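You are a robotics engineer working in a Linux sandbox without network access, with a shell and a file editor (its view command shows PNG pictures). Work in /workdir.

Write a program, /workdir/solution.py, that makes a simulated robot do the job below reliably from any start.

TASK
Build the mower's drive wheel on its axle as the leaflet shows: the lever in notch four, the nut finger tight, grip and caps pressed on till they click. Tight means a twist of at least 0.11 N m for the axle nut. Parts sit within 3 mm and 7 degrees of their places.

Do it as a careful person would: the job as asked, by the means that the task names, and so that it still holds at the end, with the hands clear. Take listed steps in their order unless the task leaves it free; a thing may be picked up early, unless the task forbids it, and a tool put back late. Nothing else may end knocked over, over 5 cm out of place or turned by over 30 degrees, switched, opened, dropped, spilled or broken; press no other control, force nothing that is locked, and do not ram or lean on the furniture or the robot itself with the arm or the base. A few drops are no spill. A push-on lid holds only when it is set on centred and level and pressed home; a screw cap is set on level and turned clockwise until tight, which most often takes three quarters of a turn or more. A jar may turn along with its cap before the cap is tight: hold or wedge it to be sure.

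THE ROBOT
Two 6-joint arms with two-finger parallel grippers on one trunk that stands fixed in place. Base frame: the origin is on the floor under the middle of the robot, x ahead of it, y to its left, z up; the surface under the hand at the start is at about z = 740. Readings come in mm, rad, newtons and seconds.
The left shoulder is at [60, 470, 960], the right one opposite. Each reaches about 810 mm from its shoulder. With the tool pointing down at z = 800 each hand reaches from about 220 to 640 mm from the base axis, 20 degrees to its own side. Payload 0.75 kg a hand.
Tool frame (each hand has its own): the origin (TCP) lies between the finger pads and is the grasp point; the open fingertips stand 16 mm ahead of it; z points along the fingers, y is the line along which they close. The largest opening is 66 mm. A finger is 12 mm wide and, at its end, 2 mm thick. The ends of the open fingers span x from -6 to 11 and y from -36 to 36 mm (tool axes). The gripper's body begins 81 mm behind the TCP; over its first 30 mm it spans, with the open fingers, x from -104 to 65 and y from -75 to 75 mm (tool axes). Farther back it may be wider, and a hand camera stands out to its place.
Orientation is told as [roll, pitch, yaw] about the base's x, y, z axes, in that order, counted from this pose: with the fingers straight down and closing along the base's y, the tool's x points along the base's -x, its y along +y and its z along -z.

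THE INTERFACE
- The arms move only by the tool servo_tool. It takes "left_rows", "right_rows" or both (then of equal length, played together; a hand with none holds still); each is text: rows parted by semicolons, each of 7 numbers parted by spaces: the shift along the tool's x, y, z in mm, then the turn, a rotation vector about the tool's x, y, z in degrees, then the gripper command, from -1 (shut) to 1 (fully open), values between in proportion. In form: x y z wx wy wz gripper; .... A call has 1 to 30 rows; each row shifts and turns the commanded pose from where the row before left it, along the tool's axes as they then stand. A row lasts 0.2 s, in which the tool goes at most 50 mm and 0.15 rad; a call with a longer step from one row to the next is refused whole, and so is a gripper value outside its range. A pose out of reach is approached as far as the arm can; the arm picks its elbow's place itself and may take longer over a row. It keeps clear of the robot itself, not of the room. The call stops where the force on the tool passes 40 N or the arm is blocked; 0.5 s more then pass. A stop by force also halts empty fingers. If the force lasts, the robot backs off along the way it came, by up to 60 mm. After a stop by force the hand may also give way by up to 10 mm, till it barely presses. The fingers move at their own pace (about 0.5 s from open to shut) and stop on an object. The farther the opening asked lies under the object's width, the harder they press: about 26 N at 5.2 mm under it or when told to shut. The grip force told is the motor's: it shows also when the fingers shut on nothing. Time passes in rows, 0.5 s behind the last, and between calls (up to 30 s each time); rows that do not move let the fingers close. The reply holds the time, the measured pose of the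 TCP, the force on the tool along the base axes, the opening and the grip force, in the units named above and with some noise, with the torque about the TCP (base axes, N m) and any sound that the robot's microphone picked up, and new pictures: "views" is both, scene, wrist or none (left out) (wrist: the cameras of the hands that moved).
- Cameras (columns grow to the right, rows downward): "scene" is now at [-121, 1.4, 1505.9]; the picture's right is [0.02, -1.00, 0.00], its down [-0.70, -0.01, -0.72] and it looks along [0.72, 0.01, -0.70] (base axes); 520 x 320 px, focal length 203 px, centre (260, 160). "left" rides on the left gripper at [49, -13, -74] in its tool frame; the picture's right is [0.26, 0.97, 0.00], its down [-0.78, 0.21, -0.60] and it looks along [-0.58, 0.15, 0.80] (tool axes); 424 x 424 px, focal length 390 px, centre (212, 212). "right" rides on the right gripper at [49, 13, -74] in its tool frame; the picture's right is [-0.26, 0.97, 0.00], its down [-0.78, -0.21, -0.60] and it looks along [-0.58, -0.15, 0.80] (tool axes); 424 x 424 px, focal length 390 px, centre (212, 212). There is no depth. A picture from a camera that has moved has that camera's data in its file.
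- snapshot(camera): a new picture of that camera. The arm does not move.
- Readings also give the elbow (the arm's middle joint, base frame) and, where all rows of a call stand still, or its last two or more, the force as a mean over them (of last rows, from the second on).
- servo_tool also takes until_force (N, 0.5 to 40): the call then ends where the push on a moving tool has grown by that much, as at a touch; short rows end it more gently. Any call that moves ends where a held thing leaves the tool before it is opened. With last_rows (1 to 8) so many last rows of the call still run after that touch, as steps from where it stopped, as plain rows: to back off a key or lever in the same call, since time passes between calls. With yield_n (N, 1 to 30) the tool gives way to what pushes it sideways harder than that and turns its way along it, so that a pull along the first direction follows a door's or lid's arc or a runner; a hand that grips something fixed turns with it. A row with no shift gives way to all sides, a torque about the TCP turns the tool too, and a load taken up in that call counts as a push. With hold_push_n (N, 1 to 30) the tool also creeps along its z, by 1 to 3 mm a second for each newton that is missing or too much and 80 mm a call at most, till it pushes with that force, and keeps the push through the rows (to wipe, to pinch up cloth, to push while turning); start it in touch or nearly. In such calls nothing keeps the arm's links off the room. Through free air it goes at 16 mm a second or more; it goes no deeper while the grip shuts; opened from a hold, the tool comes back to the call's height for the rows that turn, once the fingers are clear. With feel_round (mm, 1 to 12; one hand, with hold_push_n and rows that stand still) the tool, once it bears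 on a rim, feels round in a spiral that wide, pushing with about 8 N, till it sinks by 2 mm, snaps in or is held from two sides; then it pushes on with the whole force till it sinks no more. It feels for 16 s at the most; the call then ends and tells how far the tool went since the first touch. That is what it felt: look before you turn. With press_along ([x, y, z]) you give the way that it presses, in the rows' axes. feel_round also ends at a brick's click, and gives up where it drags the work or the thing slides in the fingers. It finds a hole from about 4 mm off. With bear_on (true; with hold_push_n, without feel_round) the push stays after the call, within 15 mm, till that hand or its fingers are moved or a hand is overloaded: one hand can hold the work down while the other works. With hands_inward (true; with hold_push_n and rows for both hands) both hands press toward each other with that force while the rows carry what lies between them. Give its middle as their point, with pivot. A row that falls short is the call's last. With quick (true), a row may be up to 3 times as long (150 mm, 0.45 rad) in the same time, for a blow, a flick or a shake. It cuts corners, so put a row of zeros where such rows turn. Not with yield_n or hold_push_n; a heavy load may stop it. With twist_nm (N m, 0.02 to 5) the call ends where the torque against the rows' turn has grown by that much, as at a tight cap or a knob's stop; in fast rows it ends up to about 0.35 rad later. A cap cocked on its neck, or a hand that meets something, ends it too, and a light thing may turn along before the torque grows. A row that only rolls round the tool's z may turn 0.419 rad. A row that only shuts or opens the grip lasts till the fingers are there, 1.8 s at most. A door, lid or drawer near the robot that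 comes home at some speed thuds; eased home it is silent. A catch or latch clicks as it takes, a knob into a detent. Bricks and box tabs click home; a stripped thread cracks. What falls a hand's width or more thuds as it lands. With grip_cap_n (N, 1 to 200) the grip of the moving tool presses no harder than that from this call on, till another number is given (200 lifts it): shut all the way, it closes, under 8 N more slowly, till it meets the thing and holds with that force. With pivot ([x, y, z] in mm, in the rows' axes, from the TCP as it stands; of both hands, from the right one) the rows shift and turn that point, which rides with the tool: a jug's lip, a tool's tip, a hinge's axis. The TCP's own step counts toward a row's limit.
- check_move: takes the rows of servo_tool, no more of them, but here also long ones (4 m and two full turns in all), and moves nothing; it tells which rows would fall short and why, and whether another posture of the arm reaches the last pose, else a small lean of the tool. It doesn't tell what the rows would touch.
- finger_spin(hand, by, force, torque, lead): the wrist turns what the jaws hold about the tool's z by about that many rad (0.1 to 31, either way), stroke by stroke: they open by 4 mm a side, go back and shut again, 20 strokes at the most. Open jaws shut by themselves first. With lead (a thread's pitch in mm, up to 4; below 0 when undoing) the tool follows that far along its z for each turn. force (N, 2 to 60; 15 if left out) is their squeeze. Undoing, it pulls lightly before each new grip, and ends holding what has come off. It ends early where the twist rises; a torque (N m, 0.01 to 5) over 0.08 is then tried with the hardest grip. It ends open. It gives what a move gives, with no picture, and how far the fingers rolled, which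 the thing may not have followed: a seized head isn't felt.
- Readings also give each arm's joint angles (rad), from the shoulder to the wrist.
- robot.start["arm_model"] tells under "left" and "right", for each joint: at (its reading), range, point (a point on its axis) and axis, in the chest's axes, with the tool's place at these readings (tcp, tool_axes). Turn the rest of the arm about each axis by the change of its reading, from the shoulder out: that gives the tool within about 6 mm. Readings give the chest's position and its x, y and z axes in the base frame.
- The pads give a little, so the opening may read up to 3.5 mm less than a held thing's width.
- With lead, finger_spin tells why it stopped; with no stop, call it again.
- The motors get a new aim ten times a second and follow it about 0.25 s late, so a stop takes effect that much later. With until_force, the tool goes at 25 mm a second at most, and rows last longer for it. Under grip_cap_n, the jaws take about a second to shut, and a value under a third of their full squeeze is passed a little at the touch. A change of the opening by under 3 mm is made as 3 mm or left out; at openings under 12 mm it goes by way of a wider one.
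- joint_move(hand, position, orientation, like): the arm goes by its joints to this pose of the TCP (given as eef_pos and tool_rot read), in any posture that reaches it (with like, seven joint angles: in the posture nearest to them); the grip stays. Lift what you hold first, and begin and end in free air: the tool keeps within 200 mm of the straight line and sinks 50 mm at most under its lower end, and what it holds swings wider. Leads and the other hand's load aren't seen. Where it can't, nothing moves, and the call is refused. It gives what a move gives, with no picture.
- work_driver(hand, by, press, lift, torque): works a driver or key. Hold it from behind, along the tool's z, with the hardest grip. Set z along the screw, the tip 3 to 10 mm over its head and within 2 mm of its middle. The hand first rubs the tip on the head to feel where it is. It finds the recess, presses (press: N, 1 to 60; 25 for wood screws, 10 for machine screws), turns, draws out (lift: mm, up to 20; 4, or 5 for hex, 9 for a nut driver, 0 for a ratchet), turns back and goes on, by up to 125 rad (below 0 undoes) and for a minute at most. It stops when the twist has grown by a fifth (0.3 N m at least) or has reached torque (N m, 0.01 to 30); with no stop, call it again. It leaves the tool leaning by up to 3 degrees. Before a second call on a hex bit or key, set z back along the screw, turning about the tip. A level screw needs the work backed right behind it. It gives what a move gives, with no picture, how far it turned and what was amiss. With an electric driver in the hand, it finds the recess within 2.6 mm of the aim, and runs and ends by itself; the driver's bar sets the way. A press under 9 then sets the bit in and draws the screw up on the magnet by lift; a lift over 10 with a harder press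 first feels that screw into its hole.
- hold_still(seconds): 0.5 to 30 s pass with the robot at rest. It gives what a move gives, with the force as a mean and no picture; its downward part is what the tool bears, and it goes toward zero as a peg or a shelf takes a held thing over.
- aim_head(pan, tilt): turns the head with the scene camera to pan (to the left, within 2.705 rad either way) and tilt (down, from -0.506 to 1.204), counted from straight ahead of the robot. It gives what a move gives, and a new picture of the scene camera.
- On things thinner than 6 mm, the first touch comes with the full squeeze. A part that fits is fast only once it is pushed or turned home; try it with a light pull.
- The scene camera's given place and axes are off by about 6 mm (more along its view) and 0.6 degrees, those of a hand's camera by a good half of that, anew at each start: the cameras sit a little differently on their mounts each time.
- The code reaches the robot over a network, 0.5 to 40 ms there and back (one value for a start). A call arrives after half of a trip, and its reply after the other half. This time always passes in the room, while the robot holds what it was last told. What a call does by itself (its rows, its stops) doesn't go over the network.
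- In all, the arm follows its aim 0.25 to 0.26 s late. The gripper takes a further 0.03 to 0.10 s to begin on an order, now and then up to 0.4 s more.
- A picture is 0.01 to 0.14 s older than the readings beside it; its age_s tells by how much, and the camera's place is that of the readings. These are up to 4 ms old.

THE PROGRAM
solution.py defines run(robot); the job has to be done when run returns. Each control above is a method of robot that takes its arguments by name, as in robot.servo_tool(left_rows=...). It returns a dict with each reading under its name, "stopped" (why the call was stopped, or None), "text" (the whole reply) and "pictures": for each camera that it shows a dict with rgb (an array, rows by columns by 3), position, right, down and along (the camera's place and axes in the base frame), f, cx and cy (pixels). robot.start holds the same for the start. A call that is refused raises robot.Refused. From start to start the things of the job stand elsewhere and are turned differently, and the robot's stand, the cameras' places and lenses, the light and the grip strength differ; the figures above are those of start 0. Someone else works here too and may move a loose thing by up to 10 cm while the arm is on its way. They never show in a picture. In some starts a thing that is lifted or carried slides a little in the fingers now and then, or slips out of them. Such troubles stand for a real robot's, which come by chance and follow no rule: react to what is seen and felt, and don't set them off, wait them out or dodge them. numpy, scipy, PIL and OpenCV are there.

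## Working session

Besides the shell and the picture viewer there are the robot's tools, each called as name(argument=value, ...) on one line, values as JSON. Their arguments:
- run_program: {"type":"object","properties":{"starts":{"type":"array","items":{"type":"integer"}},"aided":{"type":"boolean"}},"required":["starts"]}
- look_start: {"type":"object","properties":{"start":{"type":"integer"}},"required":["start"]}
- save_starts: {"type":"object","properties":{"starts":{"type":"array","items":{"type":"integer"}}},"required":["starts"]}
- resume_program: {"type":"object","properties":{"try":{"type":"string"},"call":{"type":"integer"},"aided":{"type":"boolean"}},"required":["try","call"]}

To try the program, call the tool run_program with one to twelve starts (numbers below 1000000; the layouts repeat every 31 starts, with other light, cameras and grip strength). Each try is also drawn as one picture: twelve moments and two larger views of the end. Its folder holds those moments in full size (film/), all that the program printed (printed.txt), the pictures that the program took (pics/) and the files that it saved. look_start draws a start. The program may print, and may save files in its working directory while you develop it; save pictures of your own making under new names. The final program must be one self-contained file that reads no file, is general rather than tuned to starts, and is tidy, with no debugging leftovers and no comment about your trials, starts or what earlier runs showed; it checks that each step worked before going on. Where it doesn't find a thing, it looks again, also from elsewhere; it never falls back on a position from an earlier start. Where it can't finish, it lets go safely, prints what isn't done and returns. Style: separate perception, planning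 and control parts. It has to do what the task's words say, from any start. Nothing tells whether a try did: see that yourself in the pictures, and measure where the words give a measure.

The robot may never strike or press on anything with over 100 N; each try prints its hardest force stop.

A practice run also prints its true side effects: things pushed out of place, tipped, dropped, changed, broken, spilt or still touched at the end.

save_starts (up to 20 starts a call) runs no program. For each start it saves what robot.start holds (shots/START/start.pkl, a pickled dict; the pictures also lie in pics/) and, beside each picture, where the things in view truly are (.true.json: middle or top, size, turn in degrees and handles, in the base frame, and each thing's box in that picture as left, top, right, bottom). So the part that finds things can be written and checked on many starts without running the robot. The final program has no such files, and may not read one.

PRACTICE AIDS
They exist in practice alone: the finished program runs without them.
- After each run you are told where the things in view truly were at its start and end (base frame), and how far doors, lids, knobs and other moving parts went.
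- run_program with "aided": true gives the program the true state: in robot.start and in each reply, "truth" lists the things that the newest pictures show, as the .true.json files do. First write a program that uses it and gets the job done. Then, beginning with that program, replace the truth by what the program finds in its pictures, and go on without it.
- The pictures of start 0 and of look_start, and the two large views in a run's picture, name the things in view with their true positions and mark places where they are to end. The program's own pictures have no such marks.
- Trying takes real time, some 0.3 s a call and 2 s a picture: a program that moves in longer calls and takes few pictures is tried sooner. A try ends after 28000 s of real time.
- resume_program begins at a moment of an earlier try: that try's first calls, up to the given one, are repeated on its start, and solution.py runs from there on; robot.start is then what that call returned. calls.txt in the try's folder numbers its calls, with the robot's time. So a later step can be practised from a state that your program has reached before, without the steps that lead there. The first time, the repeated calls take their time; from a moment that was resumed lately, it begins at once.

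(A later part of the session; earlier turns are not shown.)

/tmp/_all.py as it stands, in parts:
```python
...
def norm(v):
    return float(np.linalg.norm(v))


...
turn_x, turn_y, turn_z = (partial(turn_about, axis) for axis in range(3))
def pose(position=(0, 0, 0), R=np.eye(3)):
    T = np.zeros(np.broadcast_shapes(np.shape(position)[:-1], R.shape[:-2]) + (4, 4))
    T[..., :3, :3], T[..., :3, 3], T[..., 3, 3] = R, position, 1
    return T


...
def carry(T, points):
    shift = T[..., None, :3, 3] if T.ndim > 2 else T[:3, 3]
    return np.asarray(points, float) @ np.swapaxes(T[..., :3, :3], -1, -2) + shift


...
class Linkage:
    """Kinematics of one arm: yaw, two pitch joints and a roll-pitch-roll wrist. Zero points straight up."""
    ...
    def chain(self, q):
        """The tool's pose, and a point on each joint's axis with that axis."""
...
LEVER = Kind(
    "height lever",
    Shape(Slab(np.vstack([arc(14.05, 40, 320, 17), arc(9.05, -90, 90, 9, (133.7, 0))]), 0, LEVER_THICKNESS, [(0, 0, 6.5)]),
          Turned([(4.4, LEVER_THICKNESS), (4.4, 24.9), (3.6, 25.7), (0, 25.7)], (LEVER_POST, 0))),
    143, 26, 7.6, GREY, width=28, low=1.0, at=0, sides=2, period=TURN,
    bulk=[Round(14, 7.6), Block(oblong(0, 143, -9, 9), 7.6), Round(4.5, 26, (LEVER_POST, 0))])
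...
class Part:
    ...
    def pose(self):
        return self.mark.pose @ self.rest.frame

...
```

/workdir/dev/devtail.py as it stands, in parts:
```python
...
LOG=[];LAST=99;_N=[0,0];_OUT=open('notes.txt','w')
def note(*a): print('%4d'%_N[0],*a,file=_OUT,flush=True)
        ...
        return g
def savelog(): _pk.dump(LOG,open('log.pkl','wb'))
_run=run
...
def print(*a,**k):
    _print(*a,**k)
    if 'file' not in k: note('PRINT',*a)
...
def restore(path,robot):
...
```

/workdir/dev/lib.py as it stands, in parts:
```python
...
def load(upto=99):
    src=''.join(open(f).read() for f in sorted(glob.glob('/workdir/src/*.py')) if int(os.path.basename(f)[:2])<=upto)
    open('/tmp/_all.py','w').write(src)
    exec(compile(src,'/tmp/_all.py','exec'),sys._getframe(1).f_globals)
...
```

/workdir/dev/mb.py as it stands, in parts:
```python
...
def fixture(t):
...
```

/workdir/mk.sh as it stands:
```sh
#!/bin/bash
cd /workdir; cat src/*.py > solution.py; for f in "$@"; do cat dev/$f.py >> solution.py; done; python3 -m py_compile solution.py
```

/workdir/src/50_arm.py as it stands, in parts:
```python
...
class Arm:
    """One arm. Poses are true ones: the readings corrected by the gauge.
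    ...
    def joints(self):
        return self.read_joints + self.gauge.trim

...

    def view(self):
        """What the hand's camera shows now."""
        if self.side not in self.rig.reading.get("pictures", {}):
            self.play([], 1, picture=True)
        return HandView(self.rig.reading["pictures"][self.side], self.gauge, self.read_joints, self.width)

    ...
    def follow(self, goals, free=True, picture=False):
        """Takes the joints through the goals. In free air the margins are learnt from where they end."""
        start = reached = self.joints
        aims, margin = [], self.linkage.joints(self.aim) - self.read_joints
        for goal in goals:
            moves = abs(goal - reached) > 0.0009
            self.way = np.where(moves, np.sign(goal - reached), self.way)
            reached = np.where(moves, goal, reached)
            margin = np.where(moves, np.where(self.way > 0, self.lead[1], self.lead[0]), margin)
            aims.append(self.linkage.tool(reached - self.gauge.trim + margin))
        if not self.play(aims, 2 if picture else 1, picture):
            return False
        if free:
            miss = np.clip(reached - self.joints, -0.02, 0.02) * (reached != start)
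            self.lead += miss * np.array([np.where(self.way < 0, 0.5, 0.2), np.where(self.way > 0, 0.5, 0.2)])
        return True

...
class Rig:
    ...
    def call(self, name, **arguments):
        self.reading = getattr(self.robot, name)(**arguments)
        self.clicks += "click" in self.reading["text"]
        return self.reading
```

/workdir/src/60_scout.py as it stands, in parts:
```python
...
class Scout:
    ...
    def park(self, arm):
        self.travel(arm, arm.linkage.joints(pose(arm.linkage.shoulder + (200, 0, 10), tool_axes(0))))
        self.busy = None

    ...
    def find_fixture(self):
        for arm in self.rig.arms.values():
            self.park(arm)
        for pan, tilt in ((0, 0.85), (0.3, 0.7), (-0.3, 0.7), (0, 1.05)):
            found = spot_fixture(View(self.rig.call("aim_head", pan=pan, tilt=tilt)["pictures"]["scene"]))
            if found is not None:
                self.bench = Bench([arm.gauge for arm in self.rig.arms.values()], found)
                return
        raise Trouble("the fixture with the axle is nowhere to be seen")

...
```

```bash
cd /workdir && cut -c1-520 runs/016_start3/notes.txt; nproc
```

```text
   1 chk None [0] [0] F None None ['right hand would fall short: row 2 (row 2: joint 5 at its end (1 is at the shoulder); short by 739.0 mm and 0.0 rad; no clear posture reaches the last pose from here)']
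   2 chk None [0] [0] F None None ['every row is in reach']
   3 jm 1.7 [ 300.1 -469.   955.5] [ 2. 24. -4.] F [3.5, -0.8, 1.3] None []
   4 still 3.2 [ 298.9 -469.8  955.4] [ 2. 23. -4.] F [1.7, 1.1, -0.8] [2.6, 0.15, 0.25] ["right joints allow a turn about the tool's z of: [2.967, -2.967]"]
   5 dn 4.8 [ 300.2 -470.3  920.4] [ 2.  7. -4.] F [-0.8, 0.5, 1.9] [0.53, -0.33, 1.56] ["right joints allow a turn about the tool's z of: [2.967, -2.967]"]
   6 up 6.3 [ 299.1 -469.7  953.2] [ 2. 33. -3.] F [1.0, -0.9, -2.8] [0.35, -0.36, -2.27] ["right joints allow a turn about the tool's z of: [2.967, -2.967]"]
   7 feelair 18.8 [ 301.  -468.8  881.6] [ 0.  4. -2.] F [1.3, 0.2, 2.3] [0.41, -0.12, 1.74] ["right joints allow a turn about the tool's z of: [2.967, -2.967]"]
   8 still 19.9 [ 300.8 -468.8  881.4] [ 0.  5. -2.] F [-0.1, 1.5, 2.4] [0.21, -0.04, 2.14] ["right joints allow a turn about the tool's z of: [2.967, -2.967]"]
   9 dn 21.4 [ 302.  -469.2  841. ] [ 0.  4. -5.] F [0.4, 1.3, 1.9] [0.74, 0.1, 1.95] ["right joints allow a turn about the tool's z of: [2.967, -2.967]"]
  10 up 23.0 [ 295.3 -469.5  873.5] [ 0. 29. -5.] F [-0.5, 0.0, -3.1] [-0.22, -0.09, -2.87] ["right joints allow a turn about the tool's z of: [2.967, -2.967]"]
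  11 pushair 23.9 [ 295.8 -469.5  873.7] [ 0. 28. -5.] F [0.5, 0.1, -1.0] [0.09, 0.04, -1.34] ["right joints allow a turn about the tool's z of: [2.967, -2.967]"]
  12 still 25.0 [ 296.1 -469.6  873.8] [ 0. 26. -3.] F [0.8, 0.6, -0.9] [0.8, -0.23, -0.73] ["right joints allow a turn about the tool's z of: [2.967, -2.967]"]
  13 jm 26.8 [ 515.5 -557.8  824.6] [ 4. 12. -5.] F [-4.9, 0.8, 0.4] None 
  14 dn 28.7 [ 517.7 -558.7  772.7] [ 3.  9. -3.] F [0.9, 0.2, 1.8] [0.83, -0.32, 1.23] 
  15 push {'hold_push_n': 10} 32.2 [ 517.4 -558.6  756.2] [ 1.  9. -3.] F [-1.4, 1.0, 8.1] [-2.73, 0.7, 10.06] ["right joints allow a turn about the tool's z of: [3.142, -2.793]"]
  16 still 33.3 [ 517.4 -558.6  756.3] [ 1.  9. -3.] F [-0.9, -0.2, 7.1] [-0.78, 0.51, 7.96] 
  17 up 35.5 [ 509.6 -558.3  797.4] [ 9. 49. -3.] F [0.6, -0.3, -3.2] [-0.67, 0.08, -2.2] 
  18 jm 36.2 [ 511.1 -558.4  806.9] [ 9. 49. -3.] F [-0.4, -0.2, -1.2] None 
  19 dn 38.1 [ 518.4 -560.   771.8] [ 2. 12. -4.] F [-0.3, -0.3, 2.0] [0.01, -0.21, 1.16] 
  20 push {'hold_push_n': 28} 41.7 [ 518.7 -560.2  755.6] [ 2.  9. -4.] F [-13.5, 3.4, 26.5] [-12.61, 2.6, 23.21] ["right joints allow a turn about the tool's z of: [3.142, -2.793]"]
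  21 still 42.8 [ 518.7 -560.2  755.7] [ 2.  9. -4.] F [-12.8, 3.3, 26.2] [-12.66, 3.02, 26.05] 
  22 up 44.9 [ 510.5 -558.6  786. ] [ 9. 49. -4.] F [0.5, 0.1, -2.6] [-0.16, 0.15, -2.33] 
  23 jm 45.7 [ 511.2 -558.8  807.1] [ 9. 49. -4.] F [0.0, -0.4, -2.5] None 
  24 dn 47.6 [ 519.2 -558.5  771. ] [ 2. 16. -2.] F [-0.4, 0.0, 1.1] [-0.95, -0.2, 1.38] 
  25 STOP stopped in row 8 (right hand): the force on the tool passed its limit at 44 N (the readings are from after the stop); the commanded pose is now the measured one
  25 push {'hold_push_n': 28, 'yield_n': 2} 49.6 [ 519.7 -559.8  756.6] [-2.  5.  0.] F [-3.2, 0.6, -0.2] [-5.98, 0.38, 11.0] ["right joints allow a turn about the tool's z of: [3.142, -2.793]", 'stops so far: 1, the hardest at 44 N', 'stopped in row 8 (right hand): the force on the tool passed its limit at 44 N (the readings are from after the stop); the commanded pose is now the measured one']
  26 still 50.8 [ 519.8 -559.6  756.7] [-2.  5.  0.] F [-2.0, -0.6, 0.1] [-2.02, 0.11, 0.36] 
  27 up 53.0 [ 515.8 -557.8  802.3] [ 4. 33.  0.] F [0.2, -0.9, -2.5] [-0.17, -0.25, -2.61] 
  28 jm 53.7 [ 514.  -557.6  809. ] [ 6. 39.  0.] F [2.4, -0.1, -1.9] None 
  29 dn 55.6 [ 520.1 -559.7  773.5] [-2.  7.  2.] F [2.1, 0.1, 1.8] [0.88, 0.2, 1.51] 
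  30 STOP stopped in row 9 (right hand): the force on the tool passed its limit at 42 N (the readings are from after the stop); the commanded pose is now the measured one
  30 push {'hold_push_n': 28, 'bear_on': True} 58.5 [ 519.6 -560.1  755.9] [0. 3. 0.] F [-0.4, 0.7, 5.9] [-6.48, 1.13, 13.9] ["right joints allow a turn about the tool's z of: [3.142, -2.793]", 'stops so far: 2, the hardest at 44 N', 'stopped in row 9 (right hand): the force on the tool passed its limit at 42 N (the readings are from after the stop); the commanded pose is now the measured one']
  31 still 59.6 [ 519.4 -559.9  756.1] [-2.  3.  0.] F [3.8, -1.0, -0.3] [3.66, -0.41, 1.28] 
  32 up 61.7 [ 513.9 -559.1  807. ] [ 2. 26.  0.] F [-0.2, -0.3, -3.0] [-0.31, -0.06, -2.46] 
  33 jm 62.5 [ 512.4 -558.4  809.7] [ 7. 43. -2.] F [-1.4, 0.3, -2.1] None 
  34 dn 64.4 [ 517.7 -559.8  773.7] [0. 9. 0.] F [0.6, -0.5, 1.5] [0.93, -0.29, 1.5] 
  35 push {'hold_push_n': 28, 'feel_round': 1} 82.5 [ 517.4 -560.2  755.9] [-2.  5. 10.] F [-3.3, 0.9, 16.6] [-0.62, 0.43, 9.37] ["right joints allow a turn about the tool's z of: [3.142, -2.793]", 'the right tool went since the first touch: [-0.3, -0.1, 0.0]', 'stops so far: 2, the hardest at 44 N']
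  36 still 83.6 [ 517.4 -560.2  755.9] [-2.  5. 10.] F [-3.3, 1.6, 17.4] [-2.99, 0.92, 17.28] 
  37 up 85.8 [ 508.2 -559.4  791. ] [ 8. 47.  4.] F [-0.5, 0.7, -2.9] [-0.2, 0.19, -2.39] 
  38 STOP the jaws are shut, and hold nothing
  38 spin 87.8 [ 509.  -559.5  791.6] [ 9. 45.  3.] F [0.6, -0.3, -2.0] [-0.21, 0.1, -2.37] ['stops so far: 2, the hardest at 44 N', 'fingers rolled: 0.0', 'strokes: 0', 'stopped: the jaws are shut, and hold nothing']
  39 still 88.9 [ 509.2 -559.5  792. ] [ 9. 45.  3.] F [0.1, 0.8, -2.5] [0.43, -0.25, -2.35] ["right joints allow a turn about the tool's z of: [3.142, -2.793]", 'stops so far: 2, the hardest at 44 N']
2
```

```bash
cd /workdir && cat dev/lead.py | head -24
python3 - <<'E'
import re
p='/workdir/src/50_arm.py';s=open(p).read()
s=s.replace('''    def view(self):
        """What''','''    def sync(self, aim):
        """Sets the aim outright, where the rows sent so far no longer tell it."""
        R = aim[:3, :3] @ turn_y(math.pi)
        angles = math.atan2(R[2, 1], R[2, 2]), -math.asin(R[2, 0]), math.atan2(R[1, 0], R[0, 0])
        try:
            self.rig.call("joint_move", hand=self.side, position=aim[:3, 3].tolist(), orientation=list(angles),
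                          like=list(self.rig.reading[self.side + "_joint angles"]))
        except self.rig.robot.Refused as refusal:
            note("SYNC REFUSED", refusal)  #D
            pass
        self.aim = aim

    def view(self):
        """What''')
s=s.replace('''        if free:
            miss''','''        MOVES.append((self.side, self.linkage.joints(self.aim), self.read_joints, self.way.copy(), reached - start, reached - self.joints, free, _N[0]))  #D
        if free:
            miss''')
open(p,'w').write(s)
p='/workdir/src/60_scout.py';s=open(p).read()
s=s.replace('''        for arm in self.rig.arms.values():
            self.park(arm)''','''        for arm in self.rig.arms.values():
            arm.sync(arm.aim)
            self.park(arm)''')
open(p,'w').write(s)
p='/workdir/dev/devtail.py';s=open(p).read()
s=s.replace("LOG=[];","LOG=[];MOVES=[];").replace("def savelog(): _pk.dump(LOG,open('log.pkl','wb'))","def savelog(): _pk.dump(LOG,open('log.pkl','wb'));_pk.dump(MOVES,open('moves.pkl','wb'))")
open(p,'w').write(s)
E
echo "LAST=0" > dev/opt.py; ./mk.sh devtail opt
```

```text
import sys;sys.path.insert(0,'/workdir/dev')
from lib import *
load()
def data(run,side):
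    L=pickle.load(open('/workdir/runs/%s/log.pkl'%run,'rb'));st=L[0][2]
    lk=Linkage(st['arm_model'][side],np.array(st['chest position']));aim=read_pose(st,side);D=[];qa=lk.joints(aim);qp=qa.copy()
    for n,kw,r in L[1:]:
        if side+'_rows' not in kw: continue
        A=[qa]
        for row in kw[side+'_rows'].split(';'):
            v=np.array(row.split(),float);aim=aim@pose(v[:3],rotation(np.radians(v[3:6])));A.append(lk.joints(aim))
        q=lk.joints(read_pose(r,side));A=np.array(A);qa=A[-1]
        if r['stopped']: aim=read_pose(r,side);qa=qp=q;continue
        d=np.diff(A,axis=0);last=np.zeros(6);rest=0
        for j in range(6):
            k=np.flatnonzero(abs(d[:,j])>1e-4)
            if len(k):
                s=np.sign(d[k[-1],j]);i=k[-1]
                while i>=0 and d[i,j]*s>=-1e-4: last[j]+=d[i,j];i-=1
        T,pts,axes=lk.chain(q);com=[(pts[1]+pts[2])/2,(pts[2]+pts[4])/2,pts[4]+T[:3,2]*90];g=np.zeros(6)
        for j in range(6):
            for c,m,f in zip(com,(.8,.9,.9),(1,2,5)):
                if j<=f: g[j]+=np.cross(c-pts[j],[0,0,-m*9.81e-3])@axes[j]
        if r[side+'_contact_force'][2]<3.5 and np.hypot(*r[side+'_contact_force'][:2])<7: D.append(np.array([(qa-q)*1000,last*1000,g,(q-qp)*1000,q,np.full(6,r[side+'_grasp_force'])]))
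```

run_program(starts=[0,1,2,4,5,6,7,8,9,10,17,20], aided=true)

```text
start 0: the program ran to its end; ended at 182 s after 44 calls; force stops 0; side effects: none; picture: runs/017_start0/film.png
truly, at the start (base frame, mm): height lever middle [540.0, -368.0, 753.0], turned -75.0 degrees; dust shield middle [549.0, -151.0, 747.0], turned -151.0 degrees; pinion gear middle [296.0, -416.0, 747.0], turned 118.0 degrees; ball bearing middle [277.0, 214.0, 744.0], turned 83.0 degrees; ball bearing middle [226.0, 68.0, 744.0], turned 42.0 degrees; spacer sleeve middle [342.0, 323.0, 750.0], turned 62.0 degrees; drive wheel middle [502.0, 235.0, 763.0], turned 79.0 degrees; lever grip middle [437.0, -221.0, 751.0], turned -98.0 degrees; pinion cap middle [301.0, -250.0, 744.0], turned 27.0 degrees; hub cap middle [324.0, -156.0, 758.0], turned -170.0 degrees
truly, at the end (base frame, mm): bronze bushing middle [300.0, -340.0, 748.0], turned 155.0 degrees; height lever middle [540.0, -368.0, 753.0], turned -75.0 degrees; dust shield middle [549.0, -151.0, 747.0], turned -151.0 degrees; pinion gear middle [296.0, -416.0, 747.0], turned 118.0 degrees; ball bearing middle [277.0, 214.0, 744.0], turned 83.0 degrees; spacer sleeve middle [342.0, 323.0, 750.0], turned 62.0 degrees; drive wheel middle [502.0, 235.0, 763.0], turned 79.0 degrees; lever grip middle [437.0, -221.0, 751.0], turned -98.0 degrees; hub cap middle [324.0, -156.0, 758.0], turned -170.0 degrees; crank gear middle [450.0, -620.0, 751.0], turned -55.0 degrees; sump cover middle [302.0, -714.0, 766.0], turned -90.0 degrees; camshaft middle [470.0, -710.0, 784.0], turned -140.0 degrees; drive pulley middle [525.0, -615.0, 749.0], turned -90.0 degrees

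start 1: the program ran to its end; ended at 121 s after 30 calls; force stops 0; side effects: none; picture: runs/017_start1/film.png
truly, at the start (base frame, mm): height lever middle [644.0, -341.0, 753.0], turned 86.0 degrees; dust shield middle [396.0, -226.0, 747.0], turned -87.0 degrees; ball bearing middle [548.0, 26.0, 744.0], turned 13.0 degrees; ball bearing middle [515.0, 380.0, 744.0], turned 163.0 degrees; drive wheel middle [437.0, 189.0, 763.0], turned 85.0 degrees; lever grip middle [263.0, -116.0, 751.0], turned -73.0 degrees; hub cap middle [513.0, -270.0, 758.0], turned 144.0 degrees
truly, at the end (base frame, mm): bronze bushing middle [301.0, 104.0, 748.0], turned -98.0 degrees; height lever middle [644.0, -341.0, 753.0], turned 86.0 degrees; dust shield middle [396.0, -226.0, 747.0], turned -87.0 degrees; pinion gear middle [398.0, -477.0, 747.0], turned -74.0 degrees; spacer sleeve middle [295.0, 188.0, 750.0], turned -154.0 degrees; drive wheel middle [437.0, 189.0, 763.0], turned 85.0 degrees; steel washer middle [250.0, 355.0, 755.0], turned -90.0 degrees; lever grip middle [263.0, -116.0, 751.0], turned -73.0 degrees; pinion cap middle [478.0, -445.0, 744.0], turned 22.0 degrees; axle nut middle [268.0, 300.0, 745.0], turned 128.0 degrees; hub cap middle [513.0, -270.0, 758.0], turned 144.0 degrees; crank gear middle [450.0, -620.0, 751.0], turned -55.0 degrees; sump cover middle [302.0, -714.0, 766.0], turned -90.0 degrees; camshaft middle [470.0, -710.0, 784.0], turned -140.0 degrees; drive pulley middle [525.0, -615.0, 749.0], turned -90.0 degrees

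start 2: the program ran to its end; ended at 133 s after 33 calls; force stops 0; side effects: none; picture: runs/017_start2/film.png
truly, at the start (base frame, mm): bronze bushing middle [414.0, 77.0, 748.0], turned -166.0 degrees; height lever middle [593.0, 45.0, 753.0], turned 98.0 degrees; dust shield middle [415.0, -423.0, 747.0], turned 85.0 degrees; pinion gear middle [656.0, -416.0, 747.0], turned -20.0 degrees; ball bearing middle [364.0, 25.0, 744.0], turned 3.0 degrees; ball bearing middle [339.0, -40.0, 744.0], turned -6.0 degrees; spacer sleeve middle [436.0, 401.0, 750.0], turned -64.0 degrees; drive wheel middle [438.0, 216.0, 763.0], turned 167.0 degrees; steel washer middle [300.0, 305.0, 755.0], turned -90.0 degrees; lever grip middle [332.0, -548.0, 751.0], turned -14.0 degrees; hub cap middle [645.0, -261.0, 758.0], turned -76.0 degrees
truly, at the end (base frame, mm): bronze bushing middle [414.0, 77.0, 748.0], turned -166.0 degrees; height lever middle [593.0, 45.0, 753.0], turned 98.0 degrees; dust shield middle [415.0, -423.0, 747.0], turned 85.0 degrees; bronze washer middle [305.0, -350.0, 755.0], turned -90.0 degrees; pinion gear middle [656.0, -416.0, 747.0], turned -20.0 degrees; ball bearing middle [364.0, 25.0, 744.0], turned 3.0 degrees; ball bearing middle [339.0, -40.0, 744.0], turned -6.0 degrees; drive wheel middle [438.0, 216.0, 763.0], turned 167.0 degrees; steel washer middle [300.0, 305.0, 755.0], turned -90.0 degrees; lever grip middle [332.0, -548.0, 751.0], turned -14.0 degrees; pinion cap middle [602.0, -390.0, 744.0], turned 128.0 degrees; axle nut middle [264.0, 174.0, 745.0], turned 172.0 degrees; hub cap middle [645.0, -261.0, 758.0], turned -76.0 degrees; sump cover middle [352.0, -764.0, 766.0], turned -90.0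 degrees; crank gear middle [500.0, -670.0, 751.0], turned -55.0 degrees; drive pulley middle [575.0, -665.0, 749.0], turned -90.0 degrees

start 4: the program ran to its end; ended at 144 s after 36 calls; force stops 0; side effects: none; picture: runs/017_start4/film.png
truly, at the start (base frame, mm): height lever middle [594.0, -380.0, 753.0], turned 87.0 degrees; dust shield middle [453.0, -412.0, 747.0], turned -65.0 degrees; bronze washer middle [305.0, -400.0, 755.0], turned -90.0 degrees; pinion gear middle [328.0, -147.0, 747.0], turned -111.0 degrees; ball bearing middle [351.0, 126.0, 744.0], turned 32.0 degrees; ball bearing middle [367.0, 254.0, 744.0], turned 99.0 degrees; drive wheel middle [534.0, 113.0, 763.0], turned 112.0 degrees; lever grip middle [495.0, -285.0, 751.0], turned -37.0 degrees; pinion cap middle [286.0, -335.0, 744.0], turned -6.0 degrees; hub cap middle [304.0, -5.0, 758.0], turned -120.0 degrees
truly, at the end (base frame, mm): bronze bushing middle [333.0, -542.0, 748.0], turned 86.0 degrees; height lever middle [594.0, -380.0, 753.0], turned 87.0 degrees; dust shield middle [453.0, -412.0, 747.0], turned -65.0 degrees; bronze washer middle [305.0, -400.0, 755.0], turned -90.0 degrees; pinion gear middle [328.0, -147.0, 747.0], turned -111.0 degrees; ball bearing middle [351.0, 126.0, 744.0], turned 32.0 degrees; ball bearing middle [367.0, 254.0, 744.0], turned 99.0 degrees; spacer sleeve middle [360.0, 315.0, 750.0], turned -3.0 degrees; drive wheel middle [534.0, 113.0, 763.0], turned 112.0 degrees; steel washer middle [300.0, 255.0, 755.0], turned -90.0 degrees; lever grip middle [495.0, -285.0, 751.0], turned -37.0 degrees; hub cap middle [304.0, -5.0, 758.0], turned -120.0 degrees; sump cover middle [352.0, -814.0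, 766.0], turned -90.0 degrees

start 5: the program ran to its end; ended at 141 s after 34 calls; force stops 0; side effects: none; picture: runs/017_start5/film.png
truly, at the start (base frame, mm): bronze bushing middle [594.0, -173.0, 748.0], turned -8.0 degrees; height lever middle [685.0, -401.0, 753.0], turned -104.0 degrees; dust shield middle [444.0, -289.0, 747.0], turned 122.0 degrees; pinion gear middle [321.0, -178.0, 747.0], turned 63.0 degrees; ball bearing middle [592.0, 28.0, 744.0], turned 111.0 degrees; ball bearing middle [321.0, 360.0, 744.0], turned -86.0 degrees; spacer sleeve middle [368.0, 99.0, 750.0], turned 29.0 degrees; drive wheel middle [540.0, 175.0, 763.0], turned 7.0 degrees; steel washer middle [300.0, 305.0, 755.0], turned -90.0 degrees; lever grip middle [354.0, -502.0, 751.0], turned -15.0 degrees; axle nut middle [467.0, 327.0, 745.0], turned 18.0 degrees; hub cap middle [600.0, -113.0, 758.0], turned 59.0 degrees
truly, at the end (base frame, mm): height lever middle [685.0, -401.0, 753.0], turned -104.0 degrees; dust shield middle [444.0, -289.0, 747.0], turned 122.0 degrees; bronze washer middle [305.0, -350.0, 755.0], turned -90.0 degrees; pinion gear middle [321.0, -178.0, 747.0], turned 63.0 degrees; ball bearing middle [321.0, 360.0, 744.0], turned -86.0 degrees; drive wheel middle [540.0, 175.0, 763.0], turned 7.0 degrees; steel washer middle [300.0, 305.0, 755.0], turned -90.0 degrees; lever grip middle [354.0, -502.0, 751.0], turned -15.0 degrees; axle nut middle [467.0, 327.0, 745.0], turned 18.0 degrees; hub cap middle [600.0, -113.0, 758.0], turned 59.0 degrees; sump cover middle [352.0, -764.0, 766.0], turned -90.0 degrees; crank gear middle [500.0, -670.0, 751.0], turned -55.0 degrees; drive pulley middle [575.0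, -665.0, 749.0], turned -90.0 degrees

start 6: the program ran to its end; ended at 200 s after 48 calls; force stops 0; side effects: none; picture: runs/017_start6/film.png
truly, at the start (base frame, mm): height lever middle [497.0, -496.0, 753.0], turned -87.0 degrees; dust shield middle [374.0, -333.0, 747.0], turned 70.0 degrees; bronze washer middle [255.0, -400.0, 755.0], turned -90.0 degrees; pinion gear middle [428.0, -592.0, 747.0], turned -58.0 degrees; ball bearing middle [585.0, -97.0, 744.0], turned -113.0 degrees; ball bearing middle [234.0, 105.0, 744.0], turned 121.0 degrees; spacer sleeve middle [399.0, 16.0, 750.0], turned 153.0 degrees; drive wheel middle [492.0, 206.0, 763.0], turned 144.0 degrees; lever grip middle [492.0, -330.0, 751.0], turned -167.0 degrees; pinion cap middle [274.0, -448.0, 744.0], turned 39.0 degrees; hub cap middle [511.0, -101.0, 758.0], turned -88.0 degrees
truly, at the end (base frame, mm): height lever middle [497.0, -496.0, 753.0], turned -87.0 degrees; dust shield middle [374.0, -333.0, 747.0], turned 70.0 degrees; pinion gear middle [428.0, -592.0, 747.0], turned -58.0 degrees; ball bearing middle [234.0, 105.0, 744.0], turned 121.0 degrees; spacer sleeve middle [399.0, 16.0, 750.0], turned 153.0 degrees; drive wheel middle [492.0, 206.0, 763.0], turned 144.0 degrees; lever grip middle [492.0, -330.0, 751.0], turned -167.0 degrees; pinion cap middle [274.0, -448.0, 744.0], turned 39.0 degrees; axle nut middle [317.0, 57.0, 745.0], turned 150.0 degrees; hub cap middle [511.0, -101.0, 758.0], turned -88.0 degrees; crank gear middle [450.0, -720.0, 751.0], turned -55.0 degrees; sump cover middle [302.0, -814.0, 766.0], turned -90.0 degrees; drive pulley middle [525.0, -715.0, 749.0], turned -90.0 degrees

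start 7: the program ran to its end; ended at 134 s after 33 calls; force stops 0; side effects: none; picture: runs/017_start7/film.png
truly, at the start (base frame, mm): height lever middle [663.0, -365.0, 753.0], turned -100.0 degrees; dust shield middle [530.0, -236.0, 747.0], turned 148.0 degrees; bronze washer middle [355.0, -300.0, 755.0], turned -90.0 degrees; pinion gear middle [365.0, -387.0, 747.0], turned -16.0 degrees; ball bearing middle [419.0, 450.0, 744.0], turned 145.0 degrees; ball bearing middle [437.0, 365.0, 744.0], turned 164.0 degrees; spacer sleeve middle [583.0, 377.0, 750.0], turned 112.0 degrees; drive wheel middle [560.0, 223.0, 763.0], turned 8.0 degrees; steel washer middle [350.0, 355.0, 755.0], turned -90.0 degrees; lever grip middle [441.0, -521.0, 751.0], turned 117.0 degrees; hub cap middle [361.0, 60.0, 758.0], turned 88.0 degrees
truly, at the end (base frame, mm): bronze bushing middle [498.0, -376.0, 748.0], turned 71.0 degrees; height lever middle [663.0, -365.0, 753.0], turned -100.0 degrees; dust shield middle [530.0, -236.0, 747.0], turned 148.0 degrees; pinion gear middle [365.0, -387.0, 747.0], turned -16.0 degrees; ball bearing middle [419.0, 450.0, 744.0], turned 145.0 degrees; ball bearing middle [437.0, 365.0, 744.0], turned 164.0 degrees; spacer sleeve middle [583.0, 377.0, 750.0], turned 112.0 degrees; drive wheel middle [560.0, 223.0, 763.0], turned 8.0 degrees; lever grip middle [441.0, -521.0, 751.0], turned 117.0 degrees; pinion cap middle [480.0, -468.0, 744.0], turned -19.0 degrees; hub cap middle [361.0, 60.0, 758.0], turned 88.0 degrees; sump cover middle [402.0, -714.0, 766.0], turned -90.0 degrees; crank gear middle [550.0, -620.0, 751.0], turned -55.0 degrees; camshaft middle [570.0, -710.0, 784.0], turned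 -140.0 degrees; drive pulley middle [625.0, -615.0, 749.0], turned -90.0 degrees

start 8: the program ran to its end; ended at 153 s after 38 calls; force stops 0; side effects: none; picture: runs/017_start8/film.png
truly, at the start (base frame, mm): bronze bushing middle [324.0, -156.0, 748.0], turned -169.0 degrees; height lever middle [590.0, -126.0, 753.0], turned -71.0 degrees; dust shield middle [530.0, -353.0, 747.0], turned 49.0 degrees; bronze washer middle [305.0, -350.0, 755.0], turned -90.0 degrees; pinion gear middle [259.0, -289.0, 747.0], turned -114.0 degrees; ball bearing middle [273.0, 137.0, 744.0], turned 51.0 degrees; ball bearing middle [326.0, 2.0, 744.0], turned 167.0 degrees; drive wheel middle [507.0, 143.0, 763.0], turned 165.0 degrees; lever grip middle [643.0, -242.0, 751.0], turned -102.0 degrees; pinion cap middle [402.0, -290.0, 744.0], turned -98.0 degrees; hub cap middle [287.0, -78.0, 758.0], turned -13.0 degrees
truly, at the end (base frame, mm): height lever middle [590.0, -126.0, 753.0], turned -71.0 degrees; dust shield middle [530.0, -353.0, 747.0], turned 49.0 degrees; bronze washer middle [305.0, -350.0, 755.0], turned -90.0 degrees; pinion gear middle [259.0, -289.0, 747.0], turned -114.0 degrees; ball bearing middle [273.0, 137.0, 744.0], turned 51.0 degrees; ball bearing middle [326.0, 2.0, 744.0], turned 167.0 degrees; drive wheel middle [507.0, 143.0, 763.0], turned 165.0 degrees; steel washer middle [300.0, 305.0, 755.0], turned -90.0 degrees; hub cap middle [287.0, -78.0, 758.0], turned -13.0 degrees; sump cover middle [352.0, -764.0, 766.0], turned -90.0 degrees; crank gear middle [500.0, -670.0, 751.0], turned -55.0 degrees; drive pulley middle [575.0, -665.0, 749.0], turned -90.0 degrees

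start 9: the program ran to its end; ended at 199 s after 45 calls; force stops 0; side effects: none; picture: runs/017_start9/film.png
truly, at the start (base frame, mm): bronze bushing middle [628.0, -286.0, 748.0], turned 112.0 degrees; height lever middle [300.0, -212.0, 753.0], turned 125.0 degrees; dust shield middle [450.0, -339.0, 747.0], turned -99.0 degrees; pinion gear middle [234.0, -458.0, 747.0], turned 78.0 degrees; ball bearing middle [238.0, -74.0, 744.0], turned -42.0 degrees; ball bearing middle [404.0, 329.0, 744.0], turned -19.0 degrees; drive wheel middle [422.0, 164.0, 763.0], turned -80.0 degrees; steel washer middle [250.0, 255.0, 755.0], turned -90.0 degrees; lever grip middle [448.0, -472.0, 751.0], turned -54.0 degrees; pinion cap middle [479.0, -241.0, 744.0], turned 78.0 degrees; hub cap middle [507.0, 3.0, 758.0], turned 140.0 degrees
truly, at the end (base frame, mm): height lever middle [300.0, -212.0, 753.0], turned 125.0 degrees; dust shield middle [450.0, -339.0, 747.0], turned -99.0 degrees; pinion gear middle [234.0, -458.0, 747.0], turned 78.0 degrees; ball bearing middle [238.0, -74.0, 744.0], turned -42.0 degrees; ball bearing middle [404.0, 329.0, 744.0], turned -19.0 degrees; drive wheel middle [422.0, 164.0, 763.0], turned -80.0 degrees; lever grip middle [448.0, -472.0, 751.0], turned -54.0 degrees; hub cap middle [507.0, 3.0, 758.0], turned 140.0 degrees; crank gear middle [450.0, -720.0, 751.0], turned -55.0 degrees; sump cover middle [302.0, -814.0, 766.0], turned -90.0 degrees; drive pulley middle [525.0, -715.0, 749.0], turned -90.0 degrees

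start 10: the program ran to its end; ended at 127 s after 34 calls; force stops 0; side effects: none; picture: runs/017_start10/film.png
truly, at the start (base frame, mm): bronze bushing middle [394.0, -121.0, 748.0], turned 23.0 degrees; height lever middle [489.0, -294.0, 753.0], turned -45.0 degrees; dust shield middle [409.0, -492.0, 747.0], turned -172.0 degrees; bronze washer middle [355.0, -400.0, 755.0], turned -90.0 degrees; pinion gear middle [604.0, -432.0, 747.0], turned -68.0 degrees; ball bearing middle [353.0, 111.0, 744.0], turned 73.0 degrees; ball bearing middle [354.0, -213.0, 744.0], turned -108.0 degrees; spacer sleeve middle [355.0, 348.0, 750.0], turned 116.0 degrees; drive wheel middle [516.0, 236.0, 763.0], turned 21.0 degrees; steel washer middle [350.0, 255.0, 755.0], turned -90.0 degrees; lever grip middle [727.0, -460.0, 751.0], turned 169.0 degrees; pinion cap middle [514.0, -496.0, 744.0], turned -164.0 degrees; axle nut middle [524.0, 74.0, 745.0], turned -166.0 degrees; hub cap middle [674.0, -280.0, 758.0], turned 19.0 degrees
truly, at the end (base frame, mm): height lever middle [489.0, -294.0, 753.0], turned -45.0 degrees; dust shield middle [409.0, -492.0, 747.0], turned -172.0 degrees; bronze washer middle [355.0, -400.0, 755.0], turned -90.0 degrees; pinion gear middle [604.0, -432.0, 747.0], turned -68.0 degrees; ball bearing middle [353.0, 111.0, 744.0], turned 73.0 degrees; ball bearing middle [354.0, -213.0, 744.0], turned -108.0 degrees; spacer sleeve middle [355.0, 348.0, 750.0], turned 116.0 degrees; drive wheel middle [516.0, 236.0, 763.0], turned 21.0 degrees; steel washer middle [350.0, 255.0, 755.0], turned -90.0 degrees; lever grip middle [727.0, -460.0, 751.0], turned 169.0 degrees; pinion cap middle [514.0, -496.0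, 744.0], turned -164.0 degrees; axle nut middle [524.0, 74.0, 745.0], turned -166.0 degrees; hub cap middle [674.0, -280.0, 758.0], turned 19.0 degrees; sump cover middle [402.0, -814.0, 766.0], turned -90.0 degrees; crank gear middle [550.0, -720.0, 751.0], turned -55.0 degrees

start 17: the program ran to its end; ended at 139 s after 35 calls; force stops 0; side effects: none; picture: runs/017_start17/film.png
truly, at the start (base frame, mm): height lever middle [670.0, -217.0, 753.0], turned 4.0 degrees; dust shield middle [465.0, -402.0, 747.0], turned -88.0 degrees; bronze washer middle [405.0, -250.0, 755.0], turned -90.0 degrees; pinion gear middle [468.0, -85.0, 747.0], turned 72.0 degrees; ball bearing middle [397.0, -43.0, 744.0], turned -170.0 degrees; ball bearing middle [412.0, 56.0, 744.0], turned 146.0 degrees; spacer sleeve middle [370.0, 123.0, 750.0], turned -69.0 degrees; drive wheel middle [588.0, 306.0, 763.0], turned -20.0 degrees; lever grip middle [387.0, -112.0, 751.0], turned -88.0 degrees; pinion cap middle [556.0, -375.0, 744.0], turned -50.0 degrees; axle nut middle [358.0, 236.0, 745.0], turned 177.0 degrees; hub cap middle [666.0, -44.0, 758.0], turned -12.0 degrees
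truly, at the end (base frame, mm): bronze bushing middle [560.0, -464.0, 748.0], turned 6.0 degrees; height lever middle [670.0, -217.0, 753.0], turned 4.0 degrees; dust shield middle [465.0, -402.0, 747.0], turned -88.0 degrees; pinion gear middle [468.0, -85.0, 747.0], turned 72.0 degrees; ball bearing middle [397.0, -43.0, 744.0], turned -170.0 degrees; ball bearing middle [412.0, 56.0, 744.0], turned 146.0 degrees; spacer sleeve middle [370.0, 123.0, 750.0], turned -69.0 degrees; drive wheel middle [588.0, 306.0, 763.0], turned -20.0 degrees; steel washer middle [400.0, 405.0, 755.0], turned -90.0 degrees; lever grip middle [387.0, -112.0, 751.0], turned -88.0 degrees; pinion cap middle [556.0, -375.0, 744.0], turned -50.0 degrees; hub cap middle [666.0, -44.0, 758.0], turned -12.0 degrees; sump cover middle [452.0, -664.0, 766.0], turned -90.0 degrees; crank gear middle [600.0, -570.0, 751.0], turned -55.0 degrees; camshaft middle [620.0, -660.0, 784.0], turned -140.0 degrees

start 20: the program ran to its end; ended at 139 s after 35 calls; force stops 0; side effects: none; picture: runs/017_start20/film.png
truly, at the start (base frame, mm): bronze bushing middle [391.0, -185.0, 748.0], turned 179.0 degrees; height lever middle [624.0, -351.0, 753.0], turned -49.0 degrees; dust shield middle [581.0, -637.0, 747.0], turned -120.0 degrees; bronze washer middle [355.0, -450.0, 755.0], turned -90.0 degrees; pinion gear middle [422.0, -524.0, 747.0], turned -35.0 degrees; ball bearing middle [397.0, -6.0, 744.0], turned 103.0 degrees; ball bearing middle [385.0, -85.0, 744.0], turned 84.0 degrees; spacer sleeve middle [478.0, 305.0, 750.0], turned 9.0 degrees; drive wheel middle [566.0, 126.0, 763.0], turned 167.0 degrees; steel washer middle [350.0, 205.0, 755.0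], turned -90.0 degrees; lever grip middle [365.0, -567.0, 751.0], turned 133.0 degrees; pinion cap middle [691.0, -515.0, 744.0], turned -33.0 degrees; axle nut middle [318.0, 49.0, 745.0], turned -21.0 degrees; hub cap middle [617.0, -504.0, 758.0], turned -23.0 degrees
truly, at the end (base frame, mm): bronze bushing middle [391.0, -185.0, 748.0], turned 179.0 degrees; height lever middle [624.0, -351.0, 753.0], turned -49.0 degrees; dust shield middle [581.0, -637.0, 747.0], turned -120.0 degrees; bronze washer middle [355.0, -450.0, 755.0], turned -90.0 degrees; pinion gear middle [422.0, -524.0, 747.0], turned -35.0 degrees; ball bearing middle [397.0, -6.0, 744.0], turned 103.0 degrees; ball bearing middle [385.0, -85.0, 744.0], turned 84.0 degrees; spacer sleeve middle [478.0, 305.0, 750.0], turned 9.0 degrees; drive wheel middle [566.0, 126.0, 763.0], turned 167.0 degrees; steel washer middle [350.0, 205.0, 755.0], turned -90.0 degrees; lever grip middle [365.0, -567.0, 751.0], turned 133.0 degrees; pinion cap middle [691.0, -515.0, 744.0], turned -33.0 degrees; hub cap middle [617.0, -504.0, 758.0], turned -23.0 degrees
```

```bash
cd /workdir; cat > dev/chk.py <<'E'
import sys;sys.path.insert(0,'/workdir/dev')
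from lib import *
load();os.chdir('/tmp');exec(open('/workdir/dev/devtail.py').read())
def state(run,n=None):
    fs=sorted(glob.glob('/workdir/runs/%s/state_*.pkl'%run),key=lambda f:int(f.split('_')[-1][:-4]))
    return restore(fs[0] if n is None else '/workdir/runs/%s/state_%d.pkl'%(run,n),None)
E
cat > dev/t3.py <<'E'
exec(open('/workdir/dev/chk.py').read())
for d in sorted(glob.glob('/workdir/runs/%s_start*'%sys.argv[1])):
    run=d.split('/')[-1];sc=state(run);b=sc.bench
    L=pickle.load(open(d+'/log.pkl','rb'));tr={}
    for _,_,r in L:
        for t in r.get('truth',[]): tr[(t['name'],tuple(np.round(np.array(t['centre'])/8)))]=t
    out=[]
    for p in b.parts:
        c=carry(p.pose,(64.5 if p.kind is LEVER else 0,0,p.kind.height/2))
        e=min([(norm(np.array(t['centre'])[:2]-c[:2])) for (n,_),t in tr.items() if n==p.kind.name] or [-1])
        if e>12 or e<0: out.append((p.kind.name,round(e),c))
    sco=sorted([(l.split()[-6] if 0 else float([w for w in l.replace('[',' ').split() if w.startswith('0.')][0]),' '.join(l.split()[2:4])) for l in open(d+'/notes.txt') if ' found' in l])[:2]
    print(run,len(b.parts),b.fixture.pose[:2,3],out,sco,[l for l in open(d+'/notes.txt') if 'PRINT' in l or 'REFUSED' in l])
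E
python3 dev/t3.py 017 2>&1 | cut -c1-260
```

```text
017_start0 14 [397.6 -11.2] [] [(0.59, 'ball bearing'), (0.77, 'pinion cap')] []
017_start1 14 [402.5 -11.8] [] [(0.68, 'bronze bushing'), (0.77, 'ball bearing')] []
017_start10 14 [ 501.1 -108.5] [('lever grip', 13, array([ 734.2, -449.6,  751. ]))] [(0.68, 'ball bearing'), (0.7, 'spacer sleeve')] []
017_start17 14 [551.5  32.4] [] [(0.68, 'lever grip'), (0.75, 'pinion cap')] []
017_start2 14 [456.4 -60.1] [] [(0.75, 'bronze washer'), (0.79, 'steel washer')] []
017_start20 14 [ 504.9 -161.4] [] [(0.63, 'ball bearing'), (0.69, 'lever grip')] []
017_start4 14 [ 450.  -119.7] [] [(0.62, 'bronze bushing'), (0.67, 'steel washer')] []
017_start5 14 [448.4 -63.8] [] [(0.79, 'bronze bushing'), (0.79, 'bronze washer')] []
017_start6 14 [ 396.4 -113.9] [] [(0.58, 'lever grip'), (0.61, 'ball bearing')] []
017_start7 14 [496.8 -15.2] [] [(0.66, 'lever grip'), (0.68, 'ball bearing')] []
017_start8 14 [445.3 -63.3] [] [(0.64, 'ball bearing'), (0.65, 'lever grip')] []
017_start9 14 [ 400.  -117.8] [] [(0.49, 'ball bearing'), (0.58, 'pinion gear')] []
```

```bash
cd /workdir && cat > dev/lead3.py <<'E'
import sys;sys.path.insert(0,'/workdir/dev')
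from lib import *
load()
R=[]
for k,d in enumerate(sorted(glob.glob('/workdir/runs/%s_start*'%sys.argv[1]))):
    st=pickle.load(open(d+'/log.pkl','rb'))[0][2];lk=Linkage(st['arm_model']['left'],np.array(st['chest position']))
    for side,qa,q,way,mv,miss,free,n in pickle.load(open(d+'/moves.pkl','rb')):
        if not free: continue
        T,pts,axes=lk.chain(q);com=[(pts[1]+pts[2])/2,(pts[2]+pts[4])/2,pts[4]+T[:3,2]*90];g=np.zeros(6)
        for j in range(6):
            for c,m,f in zip(com,(.8,.9,.9),(1,2,5)):
                if j<=f: g[j]+=np.cross(c-pts[j],[0,0,-m*9.81e-3])@axes[j]
        R.append(np.array([(qa-q)*1000,way,g,mv,np.full(6,2*k+(side=='left')),np.full(6,n),miss*1000]))
R=np.array(R);print(R.shape)
for j in range(6):
    e,w,g,mv,arm,n,miss=R[:,:,j].T;ok=(abs(mv)>0.03)&(w!=0);e,w,g,arm,n=e[ok],w[ok],g[ok],arm[ok],n[ok]
    A=np.c_[w*0+1,g,w,w*abs(g)];W=np.ones(len(e))
    for _ in range(5):
        c=np.linalg.lstsq(A*W[:,None],e*W,rcond=1e-6)[0];r=e-A@c;W=1/np.sqrt(1+(r/3)**2)
    per=np.array([[np.median(r[(arm==a)&(w==s)]) if ((arm==a)&(w==s)).any() else 0 for s in (-1,1)] for a in np.unique(arm)])
    print(j,len(e),np.round(c,2).tolist(),'res',np.percentile(abs(r),[50,90]),'per-arm centre sd %.1f half sd %.1f'%(per.mean(1).std(),np.diff(per).std()/2),'g',np.percentile(g,[5,95]),'miss',np.percentile(abs(miss[ok]),[50,90]))
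E
python3 dev/lead3.py 017
```

```text
(392, 7, 6)
0 379 [0.47, 0.0, 2.57, 0.0] res [1.45 4.45] per-arm centre sd 1.0 half sd 0.7 g [0. 0.] miss [1.66 4.64]
1 384 [-3.19, -2.65, 8.96, 1.33] res [2.44 6.6 ] per-arm centre sd 1.3 half sd 1.7 g [ 1.82 10.1 ] miss [ 7.7  21.44]
2 383 [-8.45, 0.52, 10.42, -0.76] res [ 3.13 11.24] per-arm centre sd 1.9 half sd 1.7 g [3.32 4.18] miss [ 4.09 12.78]
3 273 [-0.16, -5.87, 2.31, 3.48] res [1.67 4.21] per-arm centre sd 1.1 half sd 1.0 g [-0.24  0.27] miss [2.11 5.26]
4 374 [0.49, -7.13, 3.37, 1.0] res [2.75 8.04] per-arm centre sd 1.5 half sd 0.9 g [-0.31  0.3 ] miss [3.17 8.76]
5 346 [0.12, 0.0, 3.54, -0.0] res [2.55 6.4 ] per-arm centre sd 1.3 half sd 1.1 g [-0.  0.] miss [2.73 6.61]
```

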